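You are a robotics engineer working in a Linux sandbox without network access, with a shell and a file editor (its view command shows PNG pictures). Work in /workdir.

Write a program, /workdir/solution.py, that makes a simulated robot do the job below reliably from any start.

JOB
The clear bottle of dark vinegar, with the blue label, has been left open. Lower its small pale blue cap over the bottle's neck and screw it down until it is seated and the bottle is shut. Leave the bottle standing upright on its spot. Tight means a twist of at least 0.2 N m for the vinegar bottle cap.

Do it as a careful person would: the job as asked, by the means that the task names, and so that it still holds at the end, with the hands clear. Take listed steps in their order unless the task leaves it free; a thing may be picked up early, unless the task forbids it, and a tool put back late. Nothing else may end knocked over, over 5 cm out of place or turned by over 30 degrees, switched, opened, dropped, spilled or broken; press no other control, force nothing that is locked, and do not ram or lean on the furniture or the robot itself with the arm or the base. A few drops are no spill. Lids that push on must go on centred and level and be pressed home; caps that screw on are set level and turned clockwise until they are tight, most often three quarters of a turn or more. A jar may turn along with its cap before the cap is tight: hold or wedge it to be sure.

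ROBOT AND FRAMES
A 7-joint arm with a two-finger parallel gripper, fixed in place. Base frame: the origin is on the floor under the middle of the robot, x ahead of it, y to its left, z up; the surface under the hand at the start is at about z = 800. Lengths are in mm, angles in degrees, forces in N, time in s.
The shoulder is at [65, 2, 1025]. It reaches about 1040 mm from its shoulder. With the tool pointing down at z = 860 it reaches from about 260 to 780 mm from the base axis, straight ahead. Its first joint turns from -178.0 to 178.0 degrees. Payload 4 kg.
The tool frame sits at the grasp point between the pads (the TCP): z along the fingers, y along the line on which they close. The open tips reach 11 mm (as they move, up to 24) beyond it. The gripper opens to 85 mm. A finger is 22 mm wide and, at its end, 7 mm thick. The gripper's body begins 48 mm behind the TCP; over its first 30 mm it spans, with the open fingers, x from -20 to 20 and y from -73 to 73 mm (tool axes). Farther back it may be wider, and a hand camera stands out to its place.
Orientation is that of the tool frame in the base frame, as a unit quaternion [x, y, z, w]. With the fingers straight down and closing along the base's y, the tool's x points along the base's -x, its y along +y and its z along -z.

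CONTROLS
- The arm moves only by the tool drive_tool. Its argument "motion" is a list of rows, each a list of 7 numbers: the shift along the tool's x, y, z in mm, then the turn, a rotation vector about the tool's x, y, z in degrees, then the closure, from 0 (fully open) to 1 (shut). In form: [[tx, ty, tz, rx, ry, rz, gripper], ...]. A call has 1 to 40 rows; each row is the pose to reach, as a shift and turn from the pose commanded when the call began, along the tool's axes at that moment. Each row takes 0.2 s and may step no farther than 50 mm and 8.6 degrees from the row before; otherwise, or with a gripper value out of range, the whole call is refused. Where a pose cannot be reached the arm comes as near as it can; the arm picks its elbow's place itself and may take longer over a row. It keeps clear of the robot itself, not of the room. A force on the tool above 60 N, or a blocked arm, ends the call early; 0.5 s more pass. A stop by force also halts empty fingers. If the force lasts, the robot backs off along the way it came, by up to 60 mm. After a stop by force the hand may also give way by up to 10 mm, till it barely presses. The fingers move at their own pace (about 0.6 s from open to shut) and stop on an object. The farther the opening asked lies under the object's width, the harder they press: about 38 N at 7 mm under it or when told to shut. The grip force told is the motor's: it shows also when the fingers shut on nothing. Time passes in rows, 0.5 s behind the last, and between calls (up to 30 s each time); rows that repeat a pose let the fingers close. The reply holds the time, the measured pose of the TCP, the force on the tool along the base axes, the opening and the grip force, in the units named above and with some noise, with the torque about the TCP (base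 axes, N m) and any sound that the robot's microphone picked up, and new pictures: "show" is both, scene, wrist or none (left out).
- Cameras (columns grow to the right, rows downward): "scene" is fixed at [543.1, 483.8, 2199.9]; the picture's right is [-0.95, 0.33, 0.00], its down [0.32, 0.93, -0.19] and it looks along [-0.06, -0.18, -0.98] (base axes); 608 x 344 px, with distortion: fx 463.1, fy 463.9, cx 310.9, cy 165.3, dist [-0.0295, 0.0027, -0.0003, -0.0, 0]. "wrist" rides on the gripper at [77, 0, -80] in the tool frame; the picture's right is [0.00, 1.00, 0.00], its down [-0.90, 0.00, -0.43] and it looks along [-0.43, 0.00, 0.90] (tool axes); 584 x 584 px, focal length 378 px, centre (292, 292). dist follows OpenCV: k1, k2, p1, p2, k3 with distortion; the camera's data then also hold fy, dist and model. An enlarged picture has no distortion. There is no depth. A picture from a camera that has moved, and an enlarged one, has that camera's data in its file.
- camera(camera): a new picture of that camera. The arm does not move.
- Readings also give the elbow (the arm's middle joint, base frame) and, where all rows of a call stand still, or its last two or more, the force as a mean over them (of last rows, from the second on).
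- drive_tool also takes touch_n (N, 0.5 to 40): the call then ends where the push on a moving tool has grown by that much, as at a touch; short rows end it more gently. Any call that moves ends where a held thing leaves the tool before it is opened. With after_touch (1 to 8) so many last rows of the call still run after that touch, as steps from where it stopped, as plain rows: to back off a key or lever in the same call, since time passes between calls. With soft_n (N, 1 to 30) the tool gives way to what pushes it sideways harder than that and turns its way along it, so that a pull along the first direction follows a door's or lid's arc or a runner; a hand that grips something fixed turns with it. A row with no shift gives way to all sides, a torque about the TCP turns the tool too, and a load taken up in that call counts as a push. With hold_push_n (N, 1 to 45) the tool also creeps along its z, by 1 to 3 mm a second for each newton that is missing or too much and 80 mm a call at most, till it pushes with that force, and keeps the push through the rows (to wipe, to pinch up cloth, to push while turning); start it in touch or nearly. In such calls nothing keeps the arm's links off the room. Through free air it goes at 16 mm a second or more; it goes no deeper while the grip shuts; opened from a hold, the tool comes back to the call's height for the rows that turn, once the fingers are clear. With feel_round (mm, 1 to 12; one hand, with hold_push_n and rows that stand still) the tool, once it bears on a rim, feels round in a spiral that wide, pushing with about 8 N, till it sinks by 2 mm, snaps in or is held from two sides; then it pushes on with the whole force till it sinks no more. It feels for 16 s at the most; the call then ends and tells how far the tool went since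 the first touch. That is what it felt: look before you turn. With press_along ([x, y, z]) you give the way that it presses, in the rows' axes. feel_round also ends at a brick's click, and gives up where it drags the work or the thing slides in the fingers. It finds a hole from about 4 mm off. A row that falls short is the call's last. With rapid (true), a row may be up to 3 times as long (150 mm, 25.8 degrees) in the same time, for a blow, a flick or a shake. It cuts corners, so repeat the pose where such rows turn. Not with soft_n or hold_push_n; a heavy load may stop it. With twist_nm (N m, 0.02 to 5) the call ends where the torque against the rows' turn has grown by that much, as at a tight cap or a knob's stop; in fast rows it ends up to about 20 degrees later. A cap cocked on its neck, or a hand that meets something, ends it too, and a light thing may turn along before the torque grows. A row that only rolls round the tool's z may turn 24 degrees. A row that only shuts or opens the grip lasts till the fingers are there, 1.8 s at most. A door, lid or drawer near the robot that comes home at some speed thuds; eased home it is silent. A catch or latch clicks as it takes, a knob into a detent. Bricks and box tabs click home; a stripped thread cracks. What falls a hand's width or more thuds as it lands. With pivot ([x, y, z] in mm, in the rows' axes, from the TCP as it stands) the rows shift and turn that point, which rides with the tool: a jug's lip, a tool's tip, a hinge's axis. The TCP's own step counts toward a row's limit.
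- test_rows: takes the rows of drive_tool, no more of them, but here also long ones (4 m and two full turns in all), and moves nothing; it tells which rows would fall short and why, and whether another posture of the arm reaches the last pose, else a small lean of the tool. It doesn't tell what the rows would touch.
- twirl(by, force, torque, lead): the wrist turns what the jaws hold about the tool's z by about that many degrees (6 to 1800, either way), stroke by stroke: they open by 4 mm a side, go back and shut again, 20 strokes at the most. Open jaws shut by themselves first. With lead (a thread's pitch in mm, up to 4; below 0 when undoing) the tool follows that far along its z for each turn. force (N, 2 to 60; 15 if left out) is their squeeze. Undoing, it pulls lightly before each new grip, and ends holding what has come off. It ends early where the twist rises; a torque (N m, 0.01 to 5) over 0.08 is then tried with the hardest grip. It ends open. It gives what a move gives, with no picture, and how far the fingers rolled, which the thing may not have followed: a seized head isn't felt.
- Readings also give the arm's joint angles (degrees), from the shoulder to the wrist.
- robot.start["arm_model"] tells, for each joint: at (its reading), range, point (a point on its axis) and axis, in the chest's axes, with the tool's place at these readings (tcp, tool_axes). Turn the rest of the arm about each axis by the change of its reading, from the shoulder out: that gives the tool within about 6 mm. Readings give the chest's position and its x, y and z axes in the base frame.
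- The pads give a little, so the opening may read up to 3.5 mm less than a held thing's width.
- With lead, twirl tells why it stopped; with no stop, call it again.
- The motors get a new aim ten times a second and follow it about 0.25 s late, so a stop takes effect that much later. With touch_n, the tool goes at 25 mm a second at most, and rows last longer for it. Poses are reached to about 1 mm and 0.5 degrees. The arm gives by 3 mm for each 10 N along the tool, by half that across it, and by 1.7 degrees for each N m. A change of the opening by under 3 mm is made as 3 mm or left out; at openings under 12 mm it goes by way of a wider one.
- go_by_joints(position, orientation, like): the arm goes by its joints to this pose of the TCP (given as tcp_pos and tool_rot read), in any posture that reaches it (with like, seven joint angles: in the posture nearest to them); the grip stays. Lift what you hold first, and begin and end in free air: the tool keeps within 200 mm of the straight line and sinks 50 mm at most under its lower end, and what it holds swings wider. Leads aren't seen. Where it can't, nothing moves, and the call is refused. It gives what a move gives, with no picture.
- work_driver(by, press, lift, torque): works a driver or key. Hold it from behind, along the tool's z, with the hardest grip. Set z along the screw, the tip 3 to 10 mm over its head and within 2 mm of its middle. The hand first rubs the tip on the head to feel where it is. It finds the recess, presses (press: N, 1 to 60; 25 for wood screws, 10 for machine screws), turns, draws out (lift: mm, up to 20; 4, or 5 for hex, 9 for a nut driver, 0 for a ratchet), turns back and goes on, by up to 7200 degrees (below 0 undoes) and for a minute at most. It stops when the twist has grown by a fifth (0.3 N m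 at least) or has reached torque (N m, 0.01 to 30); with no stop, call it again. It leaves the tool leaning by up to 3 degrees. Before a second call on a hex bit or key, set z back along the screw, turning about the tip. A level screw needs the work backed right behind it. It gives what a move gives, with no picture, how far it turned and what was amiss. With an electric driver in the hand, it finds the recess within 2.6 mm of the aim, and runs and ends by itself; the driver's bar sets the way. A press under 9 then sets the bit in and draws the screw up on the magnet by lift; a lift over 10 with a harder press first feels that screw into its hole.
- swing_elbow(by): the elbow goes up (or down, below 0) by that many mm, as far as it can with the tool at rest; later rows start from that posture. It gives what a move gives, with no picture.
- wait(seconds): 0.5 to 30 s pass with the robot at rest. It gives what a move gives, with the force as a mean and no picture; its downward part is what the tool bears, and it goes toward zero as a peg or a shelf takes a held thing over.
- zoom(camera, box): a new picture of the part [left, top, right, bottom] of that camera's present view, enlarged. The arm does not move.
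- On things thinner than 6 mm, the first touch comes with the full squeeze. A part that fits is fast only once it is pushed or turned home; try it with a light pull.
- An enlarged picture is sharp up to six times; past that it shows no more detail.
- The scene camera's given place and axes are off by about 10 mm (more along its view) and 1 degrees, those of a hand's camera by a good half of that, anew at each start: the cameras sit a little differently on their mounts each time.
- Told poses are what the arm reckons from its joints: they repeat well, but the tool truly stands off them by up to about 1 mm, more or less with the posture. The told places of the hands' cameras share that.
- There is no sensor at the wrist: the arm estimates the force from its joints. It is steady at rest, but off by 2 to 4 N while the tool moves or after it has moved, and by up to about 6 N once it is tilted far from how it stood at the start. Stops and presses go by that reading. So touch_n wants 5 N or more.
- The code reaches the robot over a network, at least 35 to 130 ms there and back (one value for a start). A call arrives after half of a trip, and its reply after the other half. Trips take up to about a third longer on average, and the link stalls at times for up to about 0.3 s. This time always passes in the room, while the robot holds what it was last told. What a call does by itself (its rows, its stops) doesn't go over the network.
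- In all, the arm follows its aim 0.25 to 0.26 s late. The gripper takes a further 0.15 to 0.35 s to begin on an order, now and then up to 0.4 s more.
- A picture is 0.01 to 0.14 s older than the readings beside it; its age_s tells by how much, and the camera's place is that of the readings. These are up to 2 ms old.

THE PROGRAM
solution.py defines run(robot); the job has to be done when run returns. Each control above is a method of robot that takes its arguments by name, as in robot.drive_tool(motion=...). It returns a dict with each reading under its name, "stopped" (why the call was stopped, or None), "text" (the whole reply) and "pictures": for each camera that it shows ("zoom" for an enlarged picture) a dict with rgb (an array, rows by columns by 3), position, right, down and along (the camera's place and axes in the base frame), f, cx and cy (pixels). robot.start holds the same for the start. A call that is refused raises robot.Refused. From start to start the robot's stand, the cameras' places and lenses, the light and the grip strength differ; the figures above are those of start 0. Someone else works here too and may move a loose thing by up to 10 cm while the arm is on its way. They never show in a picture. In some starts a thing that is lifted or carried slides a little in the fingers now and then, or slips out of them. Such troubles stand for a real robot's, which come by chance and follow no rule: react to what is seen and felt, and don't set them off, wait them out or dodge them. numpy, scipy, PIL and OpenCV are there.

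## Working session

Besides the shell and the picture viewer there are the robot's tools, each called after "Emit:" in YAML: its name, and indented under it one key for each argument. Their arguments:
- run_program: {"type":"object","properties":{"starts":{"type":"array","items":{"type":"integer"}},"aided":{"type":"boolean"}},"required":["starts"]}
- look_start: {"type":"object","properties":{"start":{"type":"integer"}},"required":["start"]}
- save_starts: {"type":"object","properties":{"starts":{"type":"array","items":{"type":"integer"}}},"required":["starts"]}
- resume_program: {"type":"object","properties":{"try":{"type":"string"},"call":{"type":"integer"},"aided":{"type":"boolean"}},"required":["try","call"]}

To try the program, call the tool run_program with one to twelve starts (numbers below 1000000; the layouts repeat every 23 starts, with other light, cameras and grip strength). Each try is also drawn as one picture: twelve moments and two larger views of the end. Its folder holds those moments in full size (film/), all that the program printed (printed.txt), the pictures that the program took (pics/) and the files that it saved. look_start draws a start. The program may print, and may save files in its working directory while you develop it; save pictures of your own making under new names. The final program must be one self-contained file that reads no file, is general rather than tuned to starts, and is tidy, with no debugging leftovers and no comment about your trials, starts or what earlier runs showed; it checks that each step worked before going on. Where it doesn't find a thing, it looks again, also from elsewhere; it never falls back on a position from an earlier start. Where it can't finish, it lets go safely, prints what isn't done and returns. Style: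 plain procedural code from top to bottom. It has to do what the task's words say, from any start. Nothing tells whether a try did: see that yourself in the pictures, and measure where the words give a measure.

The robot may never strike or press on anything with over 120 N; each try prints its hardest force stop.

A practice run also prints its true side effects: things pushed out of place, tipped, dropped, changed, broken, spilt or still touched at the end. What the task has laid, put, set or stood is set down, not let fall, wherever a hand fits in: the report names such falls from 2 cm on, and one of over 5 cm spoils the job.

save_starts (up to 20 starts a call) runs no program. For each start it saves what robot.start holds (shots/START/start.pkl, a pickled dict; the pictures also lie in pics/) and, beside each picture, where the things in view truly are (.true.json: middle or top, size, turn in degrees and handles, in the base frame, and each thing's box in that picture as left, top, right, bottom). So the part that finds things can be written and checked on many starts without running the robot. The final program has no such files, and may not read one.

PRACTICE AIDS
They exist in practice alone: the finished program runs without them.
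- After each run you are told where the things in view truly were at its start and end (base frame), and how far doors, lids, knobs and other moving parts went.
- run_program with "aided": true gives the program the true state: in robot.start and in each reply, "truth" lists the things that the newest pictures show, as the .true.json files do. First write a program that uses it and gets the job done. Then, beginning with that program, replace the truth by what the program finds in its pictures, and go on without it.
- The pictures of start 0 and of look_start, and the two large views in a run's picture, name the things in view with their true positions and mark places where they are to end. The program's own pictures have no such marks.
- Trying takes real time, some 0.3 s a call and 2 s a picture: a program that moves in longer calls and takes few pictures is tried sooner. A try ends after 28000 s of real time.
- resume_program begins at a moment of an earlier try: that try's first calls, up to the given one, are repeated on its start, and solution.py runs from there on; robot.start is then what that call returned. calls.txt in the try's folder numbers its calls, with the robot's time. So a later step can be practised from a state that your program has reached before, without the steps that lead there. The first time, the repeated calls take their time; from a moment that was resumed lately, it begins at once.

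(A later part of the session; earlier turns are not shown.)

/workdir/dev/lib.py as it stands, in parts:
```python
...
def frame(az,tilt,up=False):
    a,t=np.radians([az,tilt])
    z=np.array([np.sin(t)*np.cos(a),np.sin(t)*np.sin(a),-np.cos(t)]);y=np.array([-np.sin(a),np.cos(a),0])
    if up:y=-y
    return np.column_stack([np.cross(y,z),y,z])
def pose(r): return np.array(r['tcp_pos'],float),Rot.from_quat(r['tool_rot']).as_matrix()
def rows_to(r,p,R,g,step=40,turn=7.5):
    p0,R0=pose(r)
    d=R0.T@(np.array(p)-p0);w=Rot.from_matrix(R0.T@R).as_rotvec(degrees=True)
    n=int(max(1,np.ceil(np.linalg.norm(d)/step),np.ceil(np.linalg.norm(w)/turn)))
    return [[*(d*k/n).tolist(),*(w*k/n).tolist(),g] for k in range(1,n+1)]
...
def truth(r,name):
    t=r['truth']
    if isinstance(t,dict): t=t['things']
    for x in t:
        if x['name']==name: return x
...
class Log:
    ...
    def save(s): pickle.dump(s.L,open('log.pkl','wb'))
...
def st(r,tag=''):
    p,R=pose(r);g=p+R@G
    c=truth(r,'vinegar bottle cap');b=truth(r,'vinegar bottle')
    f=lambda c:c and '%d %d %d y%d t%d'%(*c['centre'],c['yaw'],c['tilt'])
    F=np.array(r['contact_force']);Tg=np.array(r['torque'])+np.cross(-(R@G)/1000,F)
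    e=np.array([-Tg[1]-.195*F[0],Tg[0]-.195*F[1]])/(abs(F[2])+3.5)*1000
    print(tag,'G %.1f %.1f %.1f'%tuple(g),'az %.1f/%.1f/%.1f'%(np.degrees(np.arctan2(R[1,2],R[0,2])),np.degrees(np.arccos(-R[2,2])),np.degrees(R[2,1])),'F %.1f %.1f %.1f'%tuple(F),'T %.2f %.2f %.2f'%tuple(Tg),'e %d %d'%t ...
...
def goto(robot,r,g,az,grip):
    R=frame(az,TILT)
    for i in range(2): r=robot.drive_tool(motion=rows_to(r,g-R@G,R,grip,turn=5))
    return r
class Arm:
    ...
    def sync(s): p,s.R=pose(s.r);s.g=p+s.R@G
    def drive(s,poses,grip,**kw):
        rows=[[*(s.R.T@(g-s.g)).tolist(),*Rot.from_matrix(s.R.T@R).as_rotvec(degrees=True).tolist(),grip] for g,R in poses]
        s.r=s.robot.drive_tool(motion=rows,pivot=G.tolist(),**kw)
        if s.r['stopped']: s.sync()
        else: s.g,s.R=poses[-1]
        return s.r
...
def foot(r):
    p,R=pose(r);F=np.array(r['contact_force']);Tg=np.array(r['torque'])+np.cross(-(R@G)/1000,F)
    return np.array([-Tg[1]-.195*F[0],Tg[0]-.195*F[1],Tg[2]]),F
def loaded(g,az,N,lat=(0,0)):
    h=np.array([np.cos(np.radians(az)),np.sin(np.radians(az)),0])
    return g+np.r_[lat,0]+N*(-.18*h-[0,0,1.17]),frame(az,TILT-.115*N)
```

```bash
cd /workdir; head -8 runs/012_start2/printed.txt
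```

```text
grip  G 589.5 590.7 992.6 az 81.9/40.4/1.3 F 0.0 0.2 0.4 T -0.19 -0.04 -0.03 e 10 -59  | c 589 588 990 y23 t1 | b 591 588 900 y-59 t1 rel 82.0 
press G 591.3 589.7 991.8 az 81.0/40.0/0.8 F 1.7 1.3 19.5 T -0.09 -0.03 -0.02 e -13 -14  | c 591 587 990 y23 t1 | b 592 587 899 y-59 t1 rel 82.0 
press G 592.4 590.0 992.0 az 81.1/39.8/0.8 F 0.9 0.6 20.3 T -0.25 -0.08 -0.03 e -4 -15  | c 592 587 990 y22 t0 | b 592 587 899 y-60 t0 rel 82.0 
[1.17003825 1.80227737]
N=30  G 590.7 590.8 991.5 az 65.5/39.6/0.7 F -1.6 -1.9 18.0 T 0.05 -0.29 -0.19 e 27 19  | c 590 588 990 y7 t0 | b 590 588 899 y-70 t0 rel 77.0 
open  G 589.1 590.8 992.6 az 65.9/40.0/1.3 F -0.4 0.9 0.6 T -0.09 0.07 -0.14 e 2 -65  | c 589 588 990 y7 t0 | b 589 588 899 y-70 t0 rel 77.0 
grip  G 585.8 590.6 993.2 az 82.1/40.5/1.3 F 1.4 -0.6 2.1 T -0.11 -0.04 -0.07 e -40 1  | c 586 589 990 y6 t1 | b 588 589 899 y-70 t1 rel 76.0 
press G 587.5 589.2 992.2 az 80.6/40.3/0.3 F 1.3 0.1 20.6 T -0.06 -0.13 -0.20 e -5 -3  | c 587 588 990 y6 t1 | b 588 588 899 y-71 t1 rel 77.0 
```

```bash
cd /workdir; cat dev/lib.py > solution.py; cat >> solution.py <<'E'
def rel(r): return (truth(r,'vinegar bottle cap')['yaw']-truth(r,'vinegar bottle')['yaw'])%360
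def run(robot):
    robot=Log(robot);r=robot.start
    c=np.array(truth(r,'vinegar bottle cap')['centre'])+[0,0,7]
    r=goto(robot,r,c,57,.47);r=goto(robot,r,c,57,.47)
    A=Arm(robot);A.r=r;A.sync()
    for N in (12,24,24,24,24,24):
        c=np.array(truth(r,'vinegar bottle cap')['centre'])+[0,0,7]
        base=[]
        robot.tag='free'
        for a in range(57,86,4):
            r=A.drive([(c,frame(a,TILT))]*2,.47);base.append(foot(r)[0])
        m0=np.mean(base,0)
        r=A.drive([(A.g,A.R)],1)
        g=A.g;lat=np.zeros(2);robot.tag='press'
        r=A.drive([loaded(g,85,n*N) for n in (.25,.5,.75,1,1,1)],1)
        for i in range(3):
            lat=lat+np.clip(-(foot(r)[0]-m0)[:2]*2,-1.5,1.5)
            r=A.drive([loaded(g,85,N,lat)]*2,1)
        out=[];robot.tag='spin%d'%N
        for a in range(83,56,-2):
            lat=lat+np.clip(-(foot(r)[0]-m0)[:2]*1.5,-1,1)
            r=A.drive([loaded(g,a,N,lat)]*2,1);m,F=foot(r);out.append([*(m-m0),F[2],rel(r)])
        out=np.array(out)[3:]
        print(N,'base',m0.round(2),np.std(base,0).round(2),'spin',out.mean(0).round(2),out.std(0).round(2),'rel',out[-1,-1],'lat',lat.round(1))
        r=A.drive([loaded(g,57,n*N,lat*n) for n in (.75,.5,.25,0,0)],1)
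        r=A.drive([(A.g,A.R)],.47)
    st(r)
    robot.save()
E
```

```text
(no output)
```

Emit:
resume_program:
  try: "007_start2"
  call: 120
  aided: true

```text
start 2: the program ran to its end; ended at 369 s after 178 calls; force stops 0; side effects: none; picture: runs/013_start2/film.png
truly, at the start (base frame, mm): vinegar bottle middle [593.0, 584.0, 899.0], turned -31.0 degrees; glass wok lid middle [225.0, 338.0, 839.0], turned -45.0 degrees; bamboo chopping board middle [395.0, 247.0, 809.0], turned -45.0 degrees; vinegar bottle cap middle [417.0, 177.0, 831.0], turned -45.0 degrees; scrap of leek skin middle [295.0, 116.0, 801.0], turned -40.0 degrees; small rice bowl middle [478.0, 409.0, 828.0], turned -65.0 degrees; piece of raw pork middle [480.0, 412.0, 824.0]; leek middle [513.0, 281.0, 829.0], turned -45.0 degrees
truly, at the end (base frame, mm): vinegar bottle middle [597.0, 584.0, 899.0], turned 146.0 degrees; vinegar bottle cap middle [597.0, 584.0, 990.0], turned -140.0 degrees; salt jar lid middle [524.0, 624.0, 896.0], turned to -0.0 degrees (shut 0.0, open 85.0); oil jug lid middle [461.0, 682.0, 962.0], turned to -0.0 degrees (shut 0.0, open 85.0); glass salt jar middle [512.0, 624.0, 845.0], turned -179.0 degrees; large soup bowl middle [624.0, 449.0, 855.0], turned 105.0 degrees; glass oil jug middle [451.0, 678.0, 877.0], turned -160.0 degrees; white china plate middle [626.0, 451.0, 823.0], turned -41.0 degrees; white china plate middle [628.0, 452.0, 817.0], turned 55.0 degrees; steel plate middle [630.0, 454.0, 812.0], turned -45.0 degrees; small rice bowl middle [478.0, 409.0, 828.0], turned -65.0 degrees; sugar jar lid middle [396.0, 757.0, 896.0], turned to -0.0 degrees (shut 0.0, open 85.0); glass sugar jar middle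 [385.0, 755.0, 845.0], turned -167.0 degrees; dish soap pump middle [337.0, 807.0, 1042.0], slid to -0.0 (shut 0.0, open 16.0); leek middle [513.0, 281.0, 829.0], turned -45.0 degrees; dip dish middle [806.0, 290.0, 815.0], turned -45.0 degrees
truly, parts that move: salt jar lid turns from 0 (shut) to 85 (open) degrees: -0 at the start, -0 to -0 on the way, -0 at the end; oil jug lid turns from 0 (shut) to 85 (open) degrees: -0 at the start, -0 to -0 on the way, -0 at the end; sugar jar lid turns from 0 (shut) to 85 (open) degrees: -0 at the start, -0 to -0 on the way, -0 at the end; dish soap pump slides from 0 (shut) to 16 (open) mm: -0 at the start, -0 to -0 on the way, -0 at the end
12 base [ 0.1   0.13 -0.07] [0.14 0.22 0.08] spin [-1.100e-01 -7.000e-02 -1.000e-02  1.071e+01  8.136e+01] [0.21 0.16 0.05 0.64 0.48] rel 81.0 lat [-0.2  2.9]
24 base [ 0.09 -0.08 -0.22] [0.18 0.11 0.08] spin [-0.1   0.19  0.24 23.05 75.82] [0.24 0.2  0.07 0.37 1.03] rel 75.0 lat [-0.4 -2.9]
24 base [ 0.02 -0.14 -0.17] [0.11 0.11 0.03] spin [2.000e-02 1.400e-01 1.200e-01 2.318e+01 7.482e+01] [0.23 0.22 0.07 0.68 0.39] rel 75.0 lat [-1.4 -1.7]
24 base [ 0.24 -0.13 -0.2 ] [0.27 0.18 0.08] spin [-8.000e-02  4.000e-02  2.300e-01  2.281e+01  7.482e+01] [0.21 0.22 0.06 0.56 0.39] rel 75.0 lat [ 1.3 -0.6]
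24 base [ 0.17 -0.01 -0.17] [0.13 0.16 0.08] spin [-4.000e-02 -7.000e-02  1.900e-01  2.273e+01  7.473e+01] [0.19 0.23 0.06 0.71 0.45] rel 75.0 lat [-0.9  3.3]
24 base [ 0.28 -0.07 -0.21] [0.16 0.12 0.07] spin [-9.000e-02  7.000e-02  2.800e-01  2.327e+01  7.409e+01] [0.21 0.15 0.08 0.56 0.29] rel 74.0 lat [ 0.7 -0.6]
 G 596.7 586.6 997.0 az 56.5/39.9/-0.3 F -1.9 -0.5 -0.7 T 0.06 -0.20 -0.23 e 135 37  | c 597 584 990 y-140 t0 | b 597 584 899 y146 t0 rel 74.0
```

```bash
cd /workdir; cat dev/lib.py > solution.py; cat >> solution.py <<'E'
def hv(az): return np.array([np.cos(np.radians(az)),np.sin(np.radians(az)),0])
def run(robot):
    robot=Log(robot);r=robot.start;last={}
    def T(tag):
        s=tag+' t%.0f op%.0f'%(r.get('clock',0),r.get('opening',0))
        for n in ('vinegar bottle cap','vinegar bottle'):
            t=truth(r,n)
            if t: last[n]=t;s+=' | %d %d %d y%d t%d'%(*t['centre'],t['yaw'],t['tilt'])
            else: s+=' | -'
        p,R=pose(r);s+=' | G %.0f %.0f %.0f'%tuple(p+R@G)
        print(s,r['stopped'] or '',r.get('sound',''))
    def go(g,az,tilt,grip,show='wrist',step=40,**kw):
        R=frame(az,tilt);return robot.drive_tool(motion=rows_to(r,g-R@G,R,grip,step=step),show=show,**kw)
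    def zoom(P,half):
        c=r['pictures']['wrist'];q=P-c['position'];z=q@c['along'];u=c['cx']+c['f']*(q@c['right'])/z;v=c['cy']+c['f']*(q@c['down'])/z;h=c['f']*half/z
        robot.zoom(camera='wrist',box=[int(u-h),int(v-h),int(u-h)+int(2*h),int(v-h)+int(2*h)])
    T('start')
    R=frame(65,35)
    r=robot.go_by_joints(position=(480*hv(35)+[0,0,1130]).tolist(),orientation=Rot.from_matrix(R).as_quat().tolist(),like=[15,10,-20,100,0,45,-140])
    r=go(480*hv(35)+[0,0,1130],65,35,0,'both');T('far')
    N=np.array(last['vinegar bottle']['centre'])+[0,0,99];b=np.degrees(np.arctan2(N[1],N[0]-60))
    r=go(N-150*hv(b+12)+[0,0,60],b+12,40,0);T('mid');zoom(N-[0,0,12],35)
    r=go(N-15*hv(b+10)+[0,0,50],b+10,40,0);T('near');zoom(N-[0,0,12],30)
    r=go(N-15*hv(b+42)+[0,0,50],b+42,40,0);T('near');zoom(N-[0,0,12],30)
    r=go(N-200*hv(b+42)+[0,0,50],b+42,40,0,'none')
    r=go(np.array([417,130,1010]),95,20,0);T('over')
    C=np.array(last['vinegar bottle cap']['centre']);az=np.degrees(np.arctan2(C[1],C[0]-60))+70
    for back in (120,50,0):
        C=np.array(last['vinegar bottle cap']['centre']);C[2]=last['vinegar bottle cap']['foot_top_z'][0]+20
        r=go(C-back*frame(az,40)[:,2],az,40,.1,step=25);T('app%d'%back)
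        if np.linalg.norm((C-last['vinegar bottle cap']['centre'])[:2])<5: zoom(C-[0,0,6],30)
    r=robot.drive_tool(motion=[[0,0,0,0,0,0,1]],show='wrist');T('grip')
    r=go(C+[0,0,60],az,40,1,step=20);T('lift')
    r=go(C+[0,0,220],az,40,1);T('up')
    r=go(N-100*hv(b+40)+[0,0,50],b+40,40,1);T('carry')
    r=go(N+[0,0,36],b+40,40,1,step=25);T('above');zoom(N+[0,0,10],38)
    r=go(N+[0,0,36],b+12,40,1,step=25);T('above');zoom(N+[0,0,10],38)
    r=go(N+[0,0,27],b+40,40,1,step=25);T('above')
    r=go(N+[0,0,-5],b+40,40,1,step=2,touch_n=6);T('on');zoom(N+[0,0,-10],38)
    r=robot.drive_tool(motion=[[0,0,0,0,0,0,.45]],show='wrist');T('open')
    robot.save()
E
```

```text
(no output)
```

Emit:
run_program:
  starts: [0,1,3,4,5,6,7,8,9,10,11,12]
  aided: true

```text
start 0: the program ran to its end; ended at 47 s after 28 calls; force stops 0; side effects: none; picture: runs/014_start0/film.png
truly, at the start (base frame, mm): vinegar bottle middle [628.0, 549.0, 899.0], turned -31.0 degrees; vinegar bottle cap middle [452.0, 142.0, 831.0], turned -45.0 degrees; scrap of leek skin middle [330.0, 80.0, 801.0], turned -40.0 degrees; bamboo chopping board middle [430.0, 212.0, 809.0], turned -45.0 degrees; leek middle [548.0, 246.0, 829.0], turned -45.0 degrees; glass wok lid middle [260.0, 303.0, 839.0], turned -45.0 degrees
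truly, at the end (base frame, mm): vinegar bottle middle [626.0, 549.0, 899.0], turned -31.0 degrees; vinegar bottle cap middle [626.0, 549.0, 993.0], turned -51.0 degrees; salt jar lid middle [559.0, 589.0, 896.0], turned to -0.0 degrees (shut 0.0, open 85.0); oil jug lid middle [496.0, 647.0, 962.0], turned to -0.0 degrees (shut 0.0, open 85.0); glass salt jar middle [547.0, 589.0, 845.0], turned -179.0 degrees; large soup bowl middle [659.0, 414.0, 855.0], turned 105.0 degrees; glass oil jug middle [486.0, 643.0, 877.0], turned -160.0 degrees; white china plate middle [661.0, 416.0, 823.0], turned -41.0 degrees; white china plate middle [663.0, 417.0, 817.0], turned 55.0 degrees; steel plate middle [665.0, 419.0, 812.0], turned -45.0 degrees; piece of raw pork middle [515.0, 377.0, 824.0]; small rice bowl middle [513.0, 374.0, 828.0], turned -65.0 degrees; sugar jar lid middle [431.0, 722.0, 896.0], turned to -0.0 degrees (shut 0.0, open 85.0); glass sugar jar middle [420.0, 720.0, 845.0], turned -167.0 degrees; dish soap pump middle [372.0, 772.0, 1042.0], slid to -0.0 (shut 0.0, open 16.0); leek middle [548.0, 246.0, 829.0], turned -45.0 degrees
truly, parts that move: oil jug lid turns from 0 (shut) to 85 (open) degrees: -0 at the start, -0 to -0 on the way, -0 at the end; salt jar lid turns from 0 (shut) to 85 (open) degrees: -0 at the start, -0 to -0 on the way, -0 at the end; sugar jar lid turns from 0 (shut) to 85 (open) degrees: -0 at the start, -0 to -0 on the way, -0 at the end; dish soap pump slides from 0 (shut) to 16 (open) mm: -0 at the start, -0 to -0 on the way, -0 at the end
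start t0 op85 | 452 142 831 y-45 t0 | 628 549 899 y-31 t0 | G 375 33 1154  
far t15 op85 | 452 142 831 y-45 t0 | 628 549 899 y-31 t0 | G 393 275 1130  
mid t17 op85 | 452 142 831 y-45 t0 | 628 549 899 y-31 t0 | G 544 425 1058  
near t18 op85 | - | 628 549 899 y-31 t0 | G 619 537 1048  
near t20 op85 | - | 628 549 899 y-31 t0 | G 627 534 1048  
over t24 op85 | 452 142 831 y-45 t0 | 628 549 899 y-31 t0 | G 416 130 1011  
app120 t26 op77 | 452 142 831 y-45 t0 | 628 549 899 y-31 t0 | G 453 66 929  
app50 t27 op77 | 452 142 831 y-45 t0 | 628 549 899 y-31 t0 | G 452 110 877  
app0 t28 op77 | 452 142 831 y-45 t0 | 628 549 899 y-31 t0 | G 452 142 838  
grip t30 op36 | 452 142 832 y-45 t0 | 628 549 899 y-31 t0 | G 452 142 838  
lift t31 op36 | 452 142 892 y-45 t1 | 628 549 899 y-31 t0 | G 452 142 899  
up t32 op35 | 452 142 1052 y-45 t0 | 628 549 899 y-31 t0 | G 452 142 1059  
carry t36 op35 | 618 448 1043 y-51 t1 | 628 549 899 y-31 t0 | G 619 448 1049  
above t37 op35 | 627 549 1026 y-51 t1 | 628 549 899 y-31 t0 | G 627 550 1033  
above t39 op35 | 628 549 1027 y-79 t0 | 628 549 899 y-31 t0 | G 629 550 1034  
above t41 op35 | 628 548 1019 y-51 t1 | 628 549 899 y-31 t0 | G 628 549 1025  
on t45 op36 | 627 549 993 y-52 t1 | 627 549 899 y-31 t1 | G 628 549 999 stopped in row 17: the force on the tool changed by as much as was asked; the commanded pose now lies on the row's line, as far along as the tool got 
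open t46 op47 | 626 549 993 y-51 t0 | 626 549 899 y-31 t0 | G 627 549 999

start 1: the program ran to its end; ended at 46 s after 28 calls; force stops 0; side effects: none; picture: runs/014_start1/film.png
truly, at the start (base frame, mm): vinegar bottle middle [558.0, 619.0, 899.0], turned -31.0 degrees; glass wok lid middle [189.0, 374.0, 839.0], turned -45.0 degrees
truly, at the end (base frame, mm): vinegar bottle middle [559.0, 620.0, 899.0], turned -31.0 degrees; vinegar bottle cap middle [559.0, 620.0, 993.0], turned -57.0 degrees; salt jar lid middle [489.0, 659.0, 896.0], turned to -0.0 degrees (shut 0.0, open 85.0); oil jug lid middle [426.0, 717.0, 962.0], turned to -0.0 degrees (shut 0.0, open 85.0); glass salt jar middle [477.0, 659.0, 845.0], turned -179.0 degrees; large soup bowl middle [589.0, 484.0, 855.0], turned 105.0 degrees; glass oil jug middle [416.0, 713.0, 877.0], turned -160.0 degrees; white china plate middle [591.0, 486.0, 823.0], turned -41.0 degrees; steel plate middle [594.0, 489.0, 812.0], turned -45.0 degrees; piece of raw pork middle [444.0, 448.0, 824.0]; small rice bowl middle [443.0, 445.0, 828.0], turned -65.0 degrees; sugar jar lid middle [361.0, 793.0, 896.0], turned to -0.0 degrees (shut 0.0, open 85.0); glass sugar jar middle [349.0, 790.0, 845.0], turned -167.0 degrees; dish soap pump middle [301.0, 842.0, 1042.0], slid to -0.0 (shut 0.0, open 16.0); leek middle [477.0, 316.0, 829.0], turned -45.0 degrees; dip dish middle [771.0, 325.0, 815.0], turned -45.0 degrees
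truly, parts that move: salt jar lid turns from 0 (shut) to 85 (open) degrees: -0 at the start, -0 to -0 on the way, -0 at the end; oil jug lid turns from 0 (shut) to 85 (open) degrees: -0 at the start, -0 to -0 on the way, -0 at the end; sugar jar lid turns from 0 (shut) to 85 (open) degrees: -0 at the start, -0 to -0 on the way, -0 at the end; dish soap pump slides from 0 (shut) to 16 (open) mm: -0 at the start, -0 to -0 on the way, -0 at the end; kitchen scale tare button slides from 0 (shut) to 2 (open) mm: -0 at the start, -0 to -0 on the way, -0 at the end
start t0 op85 | - | 558 619 899 y-31 t0 | G 31 375 1161  
far t12 op85 | 382 212 831 y-45 t0 | 558 619 899 y-31 t0 | G 393 275 1130  
mid t15 op85 | 382 212 831 y-45 t0 | 558 619 899 y-31 t0 | G 491 485 1057  
near t17 op85 | - | 558 619 899 y-31 t0 | G 551 606 1048  
near t19 op85 | - | 558 619 899 y-31 t0 | G 558 605 1048  
over t24 op85 | 382 212 831 y-45 t0 | 558 619 899 y-31 t0 | G 418 130 1010  
app120 t26 op77 | 382 212 831 y-45 t0 | 558 619 899 y-31 t0 | G 400 137 930  
app50 t27 op77 | 382 212 831 y-45 t0 | 558 619 899 y-31 t0 | G 389 180 876  
app0 t28 op77 | 382 212 831 y-45 t0 | 558 619 899 y-31 t0 | G 382 212 838  
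grip t30 op35 | 382 212 832 y-45 t0 | 558 619 899 y-31 t0 | G 382 212 838  
lift t31 op35 | 382 212 892 y-45 t0 | 558 619 899 y-31 t0 | G 382 212 899  
up t33 op35 | 383 211 1051 y-44 t0 | 558 619 899 y-31 t0 | G 383 211 1057  
carry t36 op35 | 559 521 1041 y-57 t1 | 558 619 899 y-31 t0 | G 559 520 1047  
above t37 op35 | 559 619 1028 y-57 t0 | 558 619 899 y-31 t0 | G 559 619 1034  
above t39 op35 | 558 619 1027 y-85 t0 | 558 619 899 y-31 t0 | G 558 619 1034  
above t40 op35 | 558 619 1019 y-57 t1 | 558 619 899 y-31 t0 | G 558 618 1025  
on t44 op35 | 559 620 993 y-57 t0 | 559 620 899 y-31 t0 | G 559 619 999  
open t46 op47 | 559 620 993 y-57 t0 | 559 620 899 y-31 t0 | G 559 619 999

start 3: the program ran to its end; ended at 45 s after 28 calls; force stops 0; side effects: none; picture: runs/014_start3/film.png
truly, at the start (base frame, mm): vinegar bottle middle [628.0, 549.0, 899.0], turned -31.0 degrees; glass wok lid middle [260.0, 303.0, 839.0], turned -45.0 degrees; pink dish rag middle [220.0, 731.0, 1063.0], its own corners [[208.0, 776.0, 990.0], [201.0, 721.0, 990.0], [219.0, 680.0, 1003.0], [239.0, 759.0, 989.0]], 21% lying open; lettuce leaf middle [246.0, 504.0, 714.0], turned -177.0 degrees
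truly, at the end (base frame, mm): vinegar bottle middle [628.0, 549.0, 899.0], turned -31.0 degrees; vinegar bottle cap middle [628.0, 549.0, 993.0], turned -50.0 degrees; salt jar lid middle [559.0, 589.0, 896.0], turned to -0.0 degrees (shut 0.0, open 85.0); oil jug lid middle [496.0, 647.0, 962.0], turned to -0.0 degrees (shut 0.0, open 85.0); glass salt jar middle [547.0, 589.0, 845.0], turned -179.0 degrees; large soup bowl middle [659.0, 414.0, 855.0], turned 105.0 degrees; glass oil jug middle [486.0, 643.0, 877.0], turned -160.0 degrees; white china plate middle [661.0, 416.0, 823.0], turned -41.0 degrees; white china plate middle [663.0, 417.0, 817.0], turned 55.0 degrees; steel plate middle [665.0, 419.0, 812.0], turned -45.0 degrees; piece of raw pork middle [515.0, 377.0, 824.0]; small rice bowl middle [513.0, 374.0, 828.0], turned -65.0 degrees; sugar jar lid middle [431.0, 722.0, 896.0], turned to -0.0 degrees (shut 0.0, open 85.0); glass sugar jar middle [420.0, 720.0, 845.0], turned -167.0 degrees; dish soap pump middle [372.0, 772.0, 1042.0], slid to -0.0 (shut 0.0, open 16.0); leek middle [548.0, 246.0, 829.0], turned -45.0 degrees
truly, parts that move: oil jug lid turns from 0 (shut) to 85 (open) degrees: -0 at the start, -0 to -0 on the way, -0 at the end; salt jar lid turns from 0 (shut) to 85 (open) degrees: -0 at the start, -0 to -0 on the way, -0 at the end; sugar jar lid turns from 0 (shut) to 85 (open) degrees: -0 at the start, -0 to -0 on the way, -0 at the end; dish soap pump slides from 0 (shut) to 16 (open) mm: -0 at the start, -0 to -0 on the way, -0 at the end
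start t0 op85 | - | 628 549 899 y-31 t0 | G 117 358 1096  
far t13 op85 | 452 142 831 y-45 t0 | 628 549 899 y-31 t0 | G 393 274 1130  
mid t16 op85 | 452 142 831 y-45 t0 | 628 549 899 y-31 t0 | G 544 425 1057  
near t17 op85 | - | 628 549 899 y-31 t0 | G 619 536 1049  
near t20 op85 | - | 628 549 899 y-31 t0 | G 627 536 1048  
over t24 op85 | 452 142 831 y-45 t0 | 628 549 899 y-31 t0 | G 417 129 1011  
app120 t25 op77 | 452 142 831 y-45 t0 | 628 549 899 y-31 t0 | G 452 65 931  
app50 t27 op77 | 452 142 831 y-45 t0 | 628 549 899 y-31 t0 | G 452 110 876  
app0 t28 op77 | 452 142 831 y-45 t0 | 628 549 899 y-31 t0 | G 452 142 838  
grip t29 op36 | 452 142 832 y-45 t0 | 628 549 899 y-31 t0 | G 452 142 838  
lift t30 op36 | 452 142 892 y-45 t0 | 628 549 899 y-31 t0 | G 452 142 899  
up t32 op36 | 451 142 1052 y-45 t1 | 628 549 899 y-31 t0 | G 451 143 1058  
carry t35 op36 | 617 448 1041 y-51 t1 | 628 549 899 y-31 t0 | G 618 448 1047  
above t37 op36 | 628 549 1026 y-51 t1 | 628 549 899 y-31 t0 | G 628 549 1032  
above t38 op36 | 628 549 1029 y-79 t0 | 628 549 899 y-31 t0 | G 629 549 1035  
above t41 op36 | 627 549 1018 y-51 t1 | 628 549 899 y-31 t0 | G 627 550 1024  
on t43 op36 | 627 549 1011 y-51 t1 | 628 549 899 y-31 t0 | G 627 550 1018 stopped in row 8: the force on the tool changed by as much as was asked; the commanded pose now lies on the row's line, as far along as the tool got 
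open t45 op47 | 628 549 993 y-50 t0 | 628 549 899 y-31 t0 | G 627 550 1017

start 4: the program ran to its end; ended at 48 s after 28 calls; force stops 0; side effects: none; picture: runs/014_start4/film.png
truly, at the start (base frame, mm): vinegar bottle middle [558.0, 619.0, 899.0], turned -31.0 degrees; vinegar bottle cap middle [382.0, 212.0, 831.0], turned -45.0 degrees; scrap of leek skin middle [259.0, 151.0, 801.0], turned -40.0 degrees; bamboo chopping board middle [359.0, 282.0, 809.0], turned -45.0 degrees; leek middle [477.0, 316.0, 829.0], turned -45.0 degrees; glass wok lid middle [189.0, 374.0, 839.0], turned -45.0 degrees
truly, at the end (base frame, mm): vinegar bottle middle [558.0, 619.0, 899.0], turned -31.0 degrees; vinegar bottle cap middle [558.0, 619.0, 993.0], turned -52.0 degrees; salt jar lid middle [489.0, 659.0, 896.0], turned to -0.0 degrees (shut 0.0, open 85.0); oil jug lid middle [426.0, 717.0, 962.0], turned to -0.0 degrees (shut 0.0, open 85.0); glass salt jar middle [477.0, 659.0, 845.0], turned -179.0 degrees; large soup bowl middle [589.0, 484.0, 855.0], turned 105.0 degrees; glass oil jug middle [416.0, 713.0, 877.0], turned -160.0 degrees; white china plate middle [591.0, 486.0, 823.0], turned -41.0 degrees; white china plate middle [593.0, 488.0, 817.0], turned 55.0 degrees; steel plate middle [594.0, 489.0, 812.0], turned -45.0 degrees; piece of raw pork middle [444.0, 448.0, 824.0]; small rice bowl middle [443.0, 445.0, 828.0], turned -65.0 degrees; sugar jar lid middle [361.0, 793.0, 896.0], turned to -0.0 degrees (shut 0.0, open 85.0); glass sugar jar middle [349.0, 790.0, 845.0], turned -167.0 degrees; dish soap pump middle [301.0, 842.0, 1042.0], slid to -0.0 (shut 0.0, open 16.0); leek middle [477.0, 316.0, 829.0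], turned -45.0 degrees
truly, parts that move: salt jar lid turns from 0 (shut) to 85 (open) degrees: -0 at the start, -0 to -0 on the way, -0 at the end; oil jug lid turns from 0 (shut) to 85 (open) degrees: -0 at the start, -0 to -0 on the way, -0 at the end; sugar jar lid turns from 0 (shut) to 85 (open) degrees: -0 at the start, -0 to -0 on the way, -0 at the end; dish soap pump slides from 0 (shut) to 16 (open) mm: -0 at the start, -0 to -0 on the way, -0 at the end; kitchen scale tare button slides from 0 (shut) to 2 (open) mm: -0 at the start, -0 to -0 on the way, -0 at the end
start t0 op85 | 382 212 831 y-45 t0 | 558 619 899 y-31 t0 | G 349 141 1151  
far t16 op85 | 382 212 831 y-45 t0 | 558 619 899 y-31 t0 | G 393 275 1129  
mid t18 op85 | 382 212 831 y-45 t0 | 558 619 899 y-31 t0 | G 489 486 1058  
near t19 op85 | - | 558 619 899 y-31 t0 | G 553 606 1049  
near t21 op85 | - | 558 619 899 y-31 t0 | G 558 603 1049  
over t26 op85 | 382 212 831 y-45 t0 | 558 619 899 y-31 t0 | G 418 129 1010  
app120 t27 op77 | 382 212 831 y-45 t0 | 558 619 899 y-31 t0 | G 399 138 930  
app50 t29 op77 | 382 212 831 y-45 t0 | 558 619 899 y-31 t0 | G 390 179 877  
app0 t31 op77 | 382 212 831 y-45 t0 | 558 619 899 y-31 t0 | G 382 212 838  
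grip t33 op35 | 382 212 832 y-45 t0 | 558 619 899 y-31 t0 | G 382 212 838  
lift t34 op35 | 382 213 893 y-45 t0 | 558 619 899 y-31 t0 | G 382 212 899  
up t35 op35 | 382 212 1051 y-45 t0 | 558 619 899 y-31 t0 | G 382 211 1057  
carry t38 op35 | 561 519 1044 y-54 t2 | 558 619 899 y-31 t0 | G 561 519 1050  
above t39 op35 | 558 618 1029 y-54 t5 | 558 619 899 y-31 t0 | G 558 619 1033  
above t41 op35 | 557 618 1030 y-82 t5 | 558 619 899 y-31 t0 | G 558 619 1035  
above t42 op35 | 558 616 1022 y-53 t9 | 558 619 899 y-31 t0 | G 558 618 1026  
on t46 op35 | 558 617 994 y-53 t9 | 558 619 899 y-31 t0 | G 558 620 997  
open t48 op46 | 558 619 993 y-52 t0 | 558 619 899 y-31 t0 | G 558 620 997

start 5: the program ran to its end; ended at 47 s after 28 calls; force stops 0; side effects: none; picture: runs/014_start5/film.png
truly, at the start (base frame, mm): vinegar bottle middle [593.0, 584.0, 899.0], turned -31.0 degrees; glass wok lid middle [224.0, 338.0, 839.0], turned -45.0 degrees; bamboo chopping board middle [394.0, 247.0, 809.0], turned -45.0 degrees; vinegar bottle cap middle [417.0, 177.0, 831.0], turned -45.0 degrees; small rice bowl middle [478.0, 410.0, 828.0], turned -65.0 degrees; pink dish rag middle [185.0, 767.0, 1063.0], its own corners [[172.0, 812.0, 990.0], [166.0, 756.0, 990.0], [184.0, 716.0, 1003.0], [204.0, 794.0, 989.0]], 21% lying open; piece of raw pork middle [480.0, 413.0, 824.0]
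truly, at the end (base frame, mm): vinegar bottle middle [592.0, 585.0, 899.0], turned -31.0 degrees; vinegar bottle cap middle [592.0, 585.0, 993.0], turned -54.0 degrees; salt jar lid middle [524.0, 624.0, 896.0], turned to -0.0 degrees (shut 0.0, open 85.0); oil jug lid middle [461.0, 682.0, 962.0], turned to -0.0 degrees (shut 0.0, open 85.0); glass salt jar middle [512.0, 624.0, 845.0], turned -179.0 degrees; large soup bowl middle [624.0, 449.0, 855.0], turned 105.0 degrees; glass oil jug middle [451.0, 678.0, 877.0], turned -160.0 degrees; white china plate middle [626.0, 451.0, 823.0], turned -41.0 degrees; steel plate middle [629.0, 454.0, 812.0], turned -45.0 degrees; piece of raw pork middle [480.0, 413.0, 824.0]; small rice bowl middle [478.0, 410.0, 828.0], turned -65.0 degrees; sugar jar lid middle [396.0, 757.0, 896.0], turned to -0.0 degrees (shut 0.0, open 85.0); glass sugar jar middle [384.0, 755.0, 845.0], turned -167.0 degrees; dish soap pump middle [336.0, 807.0, 1042.0], slid to -0.0 (shut 0.0, open 16.0); leek middle [512.0, 281.0, 829.0], turned -45.0 degrees; dip dish middle [806.0, 290.0, 815.0], turned -45.0 degrees
truly, parts that move: salt jar lid turns from 0 (shut) to 85 (open) degrees: -0 at the start, -0 to -0 on the way, -0 at the end; oil jug lid turns from 0 (shut) to 85 (open) degrees: -0 at the start, -0 to -0 on the way, -0 at the end; sugar jar lid turns from 0 (shut) to 85 (open) degrees: -0 at the start, -0 to -0 on the way, -0 at the end; dish soap pump slides from 0 (shut) to 16 (open) mm: -0 at the start, -0 to -0 on the way, -0 at the end
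start t0 op85 | 417 177 831 y-45 t0 | 593 584 899 y-31 t0 | G 176 333 1121  
far t14 op85 | 417 177 831 y-45 t0 | 593 584 899 y-31 t0 | G 393 275 1131  
mid t16 op85 | 417 177 831 y-45 t0 | 593 584 899 y-31 t0 | G 518 454 1059  
near t18 op85 | - | 593 584 899 y-31 t0 | G 585 571 1046  
near t20 op85 | - | 593 584 899 y-31 t0 | G 593 569 1049  
over t24 op85 | 417 177 831 y-45 t0 | 593 584 899 y-31 t0 | G 417 130 1011  
app120 t26 op77 | 417 177 831 y-45 t0 | 593 584 899 y-31 t0 | G 426 100 930  
app50 t28 op77 | 417 177 831 y-45 t0 | 593 584 899 y-31 t0 | G 421 144 877  
app0 t30 op77 | 417 177 831 y-45 t0 | 593 584 899 y-31 t0 | G 417 177 837  
grip t31 op35 | 417 177 832 y-45 t0 | 593 584 899 y-31 t0 | G 417 177 838  
lift t32 op35 | 417 177 892 y-45 t0 | 593 584 899 y-31 t0 | G 417 177 898  
up t34 op35 | 418 177 1052 y-45 t0 | 593 584 899 y-31 t0 | G 418 176 1058  
carry t36 op35 | 589 484 1043 y-54 t0 | 593 584 899 y-31 t0 | G 590 484 1049  
above t38 op35 | 593 583 1029 y-54 t1 | 593 584 899 y-31 t0 | G 593 583 1034  
above t40 op35 | 592 584 1029 y-82 t0 | 593 584 899 y-31 t0 | G 593 584 1035  
above t42 op35 | 593 584 1019 y-54 t1 | 593 584 899 y-31 t0 | G 593 584 1024  
on t46 op35 | 592 584 993 y-54 t0 | 592 585 899 y-31 t0 | G 592 584 998 stopped in row 16: the force on the tool changed by as much as was asked; the commanded pose now lies on the row's line, as far along as the tool got 
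open t47 op47 | 592 585 993 y-54 t0 | 592 585 899 y-31 t0 | G 592 584 998

start 6: the program ran to its end; ended at 44 s after 28 calls; force stops 0; side effects: none; picture: runs/014_start6/film.png
truly, at the start (base frame, mm): vinegar bottle middle [628.0, 549.0, 899.0], turned -31.0 degrees; glass wok lid middle [260.0, 303.0, 839.0], turned -45.0 degrees; pink dish rag middle [220.0, 731.0, 1063.0], its own corners [[208.0, 776.0, 990.0], [201.0, 721.0, 990.0], [219.0, 680.0, 1003.0], [239.0, 759.0, 989.0]], 21% lying open; bamboo chopping board middle [430.0, 212.0, 809.0], turned -45.0 degrees; vinegar bottle cap middle [452.0, 142.0, 831.0], turned -45.0 degrees; lettuce leaf middle [246.0, 504.0, 714.0], turned -177.0 degrees; small rice bowl middle [513.0, 374.0, 828.0], turned -65.0 degrees; piece of raw pork middle [515.0, 377.0, 824.0]
truly, at the end (base frame, mm): vinegar bottle middle [628.0, 549.0, 899.0], turned -31.0 degrees; vinegar bottle cap middle [628.0, 549.0, 993.0], turned -52.0 degrees; salt jar lid middle [559.0, 589.0, 896.0], turned to -0.0 degrees (shut 0.0, open 85.0); oil jug lid middle [496.0, 647.0, 962.0], turned to -0.0 degrees (shut 0.0, open 85.0); glass salt jar middle [547.0, 589.0, 845.0], turned -179.0 degrees; large soup bowl middle [659.0, 414.0, 855.0], turned 105.0 degrees; glass oil jug middle [486.0, 643.0, 877.0], turned -160.0 degrees; white china plate middle [661.0, 416.0, 823.0], turned -41.0 degrees; steel plate middle [665.0, 419.0, 812.0], turned -45.0 degrees; small rice bowl middle [513.0, 374.0, 828.0], turned -65.0 degrees; sugar jar lid middle [431.0, 722.0, 896.0], turned to -0.0 degrees (shut 0.0, open 85.0); glass sugar jar middle [420.0, 720.0, 845.0], turned -167.0 degrees; dish soap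 pump middle [372.0, 772.0, 1042.0], slid to -0.0 (shut 0.0, open 16.0); leek middle [548.0, 246.0, 829.0], turned -45.0 degrees; bamboo chopstick middle [970.0, 400.0, 928.0], turned 115.0 degrees; bamboo chopstick middle [993.0, 403.0, 928.0], turned 80.0 degrees
truly, parts that move: oil jug lid turns from 0 (shut) to 85 (open) degrees: -0 at the start, -0 to -0 on the way, -0 at the end; salt jar lid turns from 0 (shut) to 85 (open) degrees: -0 at the start, -0 to -0 on the way, -0 at the end; sugar jar lid turns from 0 (shut) to 85 (open) degrees: -0 at the start, -0 to -0 on the way, -0 at the end; dish soap pump slides from 0 (shut) to 16 (open) mm: -0 at the start, -0 to -0 on the way, -0 at the end; top drawer slides from 0 (shut) to 475 (open) mm: 0 at the start, 0 to 0 on the way, 0 at the end
start t0 op85 | 452 142 831 y-45 t0 | 628 549 899 y-31 t0 | G 181 330 1096  
far t13 op85 | 452 142 831 y-45 t0 | 628 549 899 y-31 t0 | G 393 275 1130  
mid t15 op85 | 452 142 831 y-45 t0 | 628 549 899 y-31 t0 | G 544 426 1059  
near t18 op85 | - | 628 549 899 y-31 t0 | G 619 535 1049  
near t20 op85 | - | 628 549 899 y-31 t0 | G 628 535 1047  
over t24 op85 | 452 142 831 y-45 t0 | 628 549 899 y-31 t0 | G 418 129 1011  
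app120 t26 op77 | 452 142 831 y-45 t0 | 628 549 899 y-31 t0 | G 452 65 930  
app50 t28 op77 | 452 142 831 y-45 t0 | 628 549 899 y-31 t0 | G 453 110 876  
app0 t29 op77 | 452 142 831 y-45 t0 | 628 549 899 y-31 t0 | G 452 142 837  
grip t30 op36 | 452 142 832 y-45 t0 | 628 549 899 y-31 t0 | G 452 141 838  
lift t32 op36 | 452 142 892 y-45 t1 | 628 549 899 y-31 t0 | G 452 142 899  
up t33 op36 | 452 142 1052 y-45 t0 | 628 549 899 y-31 t0 | G 452 142 1058  
carry t36 op36 | 617 450 1041 y-51 t0 | 628 549 899 y-31 t0 | G 617 450 1047  
above t37 op36 | 629 549 1028 y-51 t0 | 628 549 899 y-31 t0 | G 629 549 1035  
above t39 op36 | 628 548 1028 y-78 t0 | 628 549 899 y-31 t0 | G 628 549 1034  
above t41 op36 | 628 550 1019 y-51 t0 | 628 549 899 y-31 t0 | G 627 550 1025  
on t43 op36 | 628 550 1010 y-51 t1 | 628 549 899 y-31 t0 | G 627 550 1017 stopped in row 8: the force on the tool changed by as much as was asked; the commanded pose now lies on the row's line, as far along as the tool got 
open t44 op46 | 628 549 993 y-52 t0 | 628 549 899 y-31 t0 | G 627 550 1017

start 7: the program ran to its end; ended at 49 s after 28 calls; force stops 0; side effects: none; picture: runs/014_start7/film.png
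truly, at the start (base frame, mm): vinegar bottle middle [557.0, 619.0, 899.0], turned -31.0 degrees; vinegar bottle cap middle [382.0, 212.0, 831.0], turned -45.0 degrees; leek middle [477.0, 316.0, 829.0], turned -45.0 degrees; bamboo chopping board middle [359.0, 282.0, 809.0], turned -45.0 degrees; scrap of leek skin middle [259.0, 151.0, 801.0], turned -40.0 degrees
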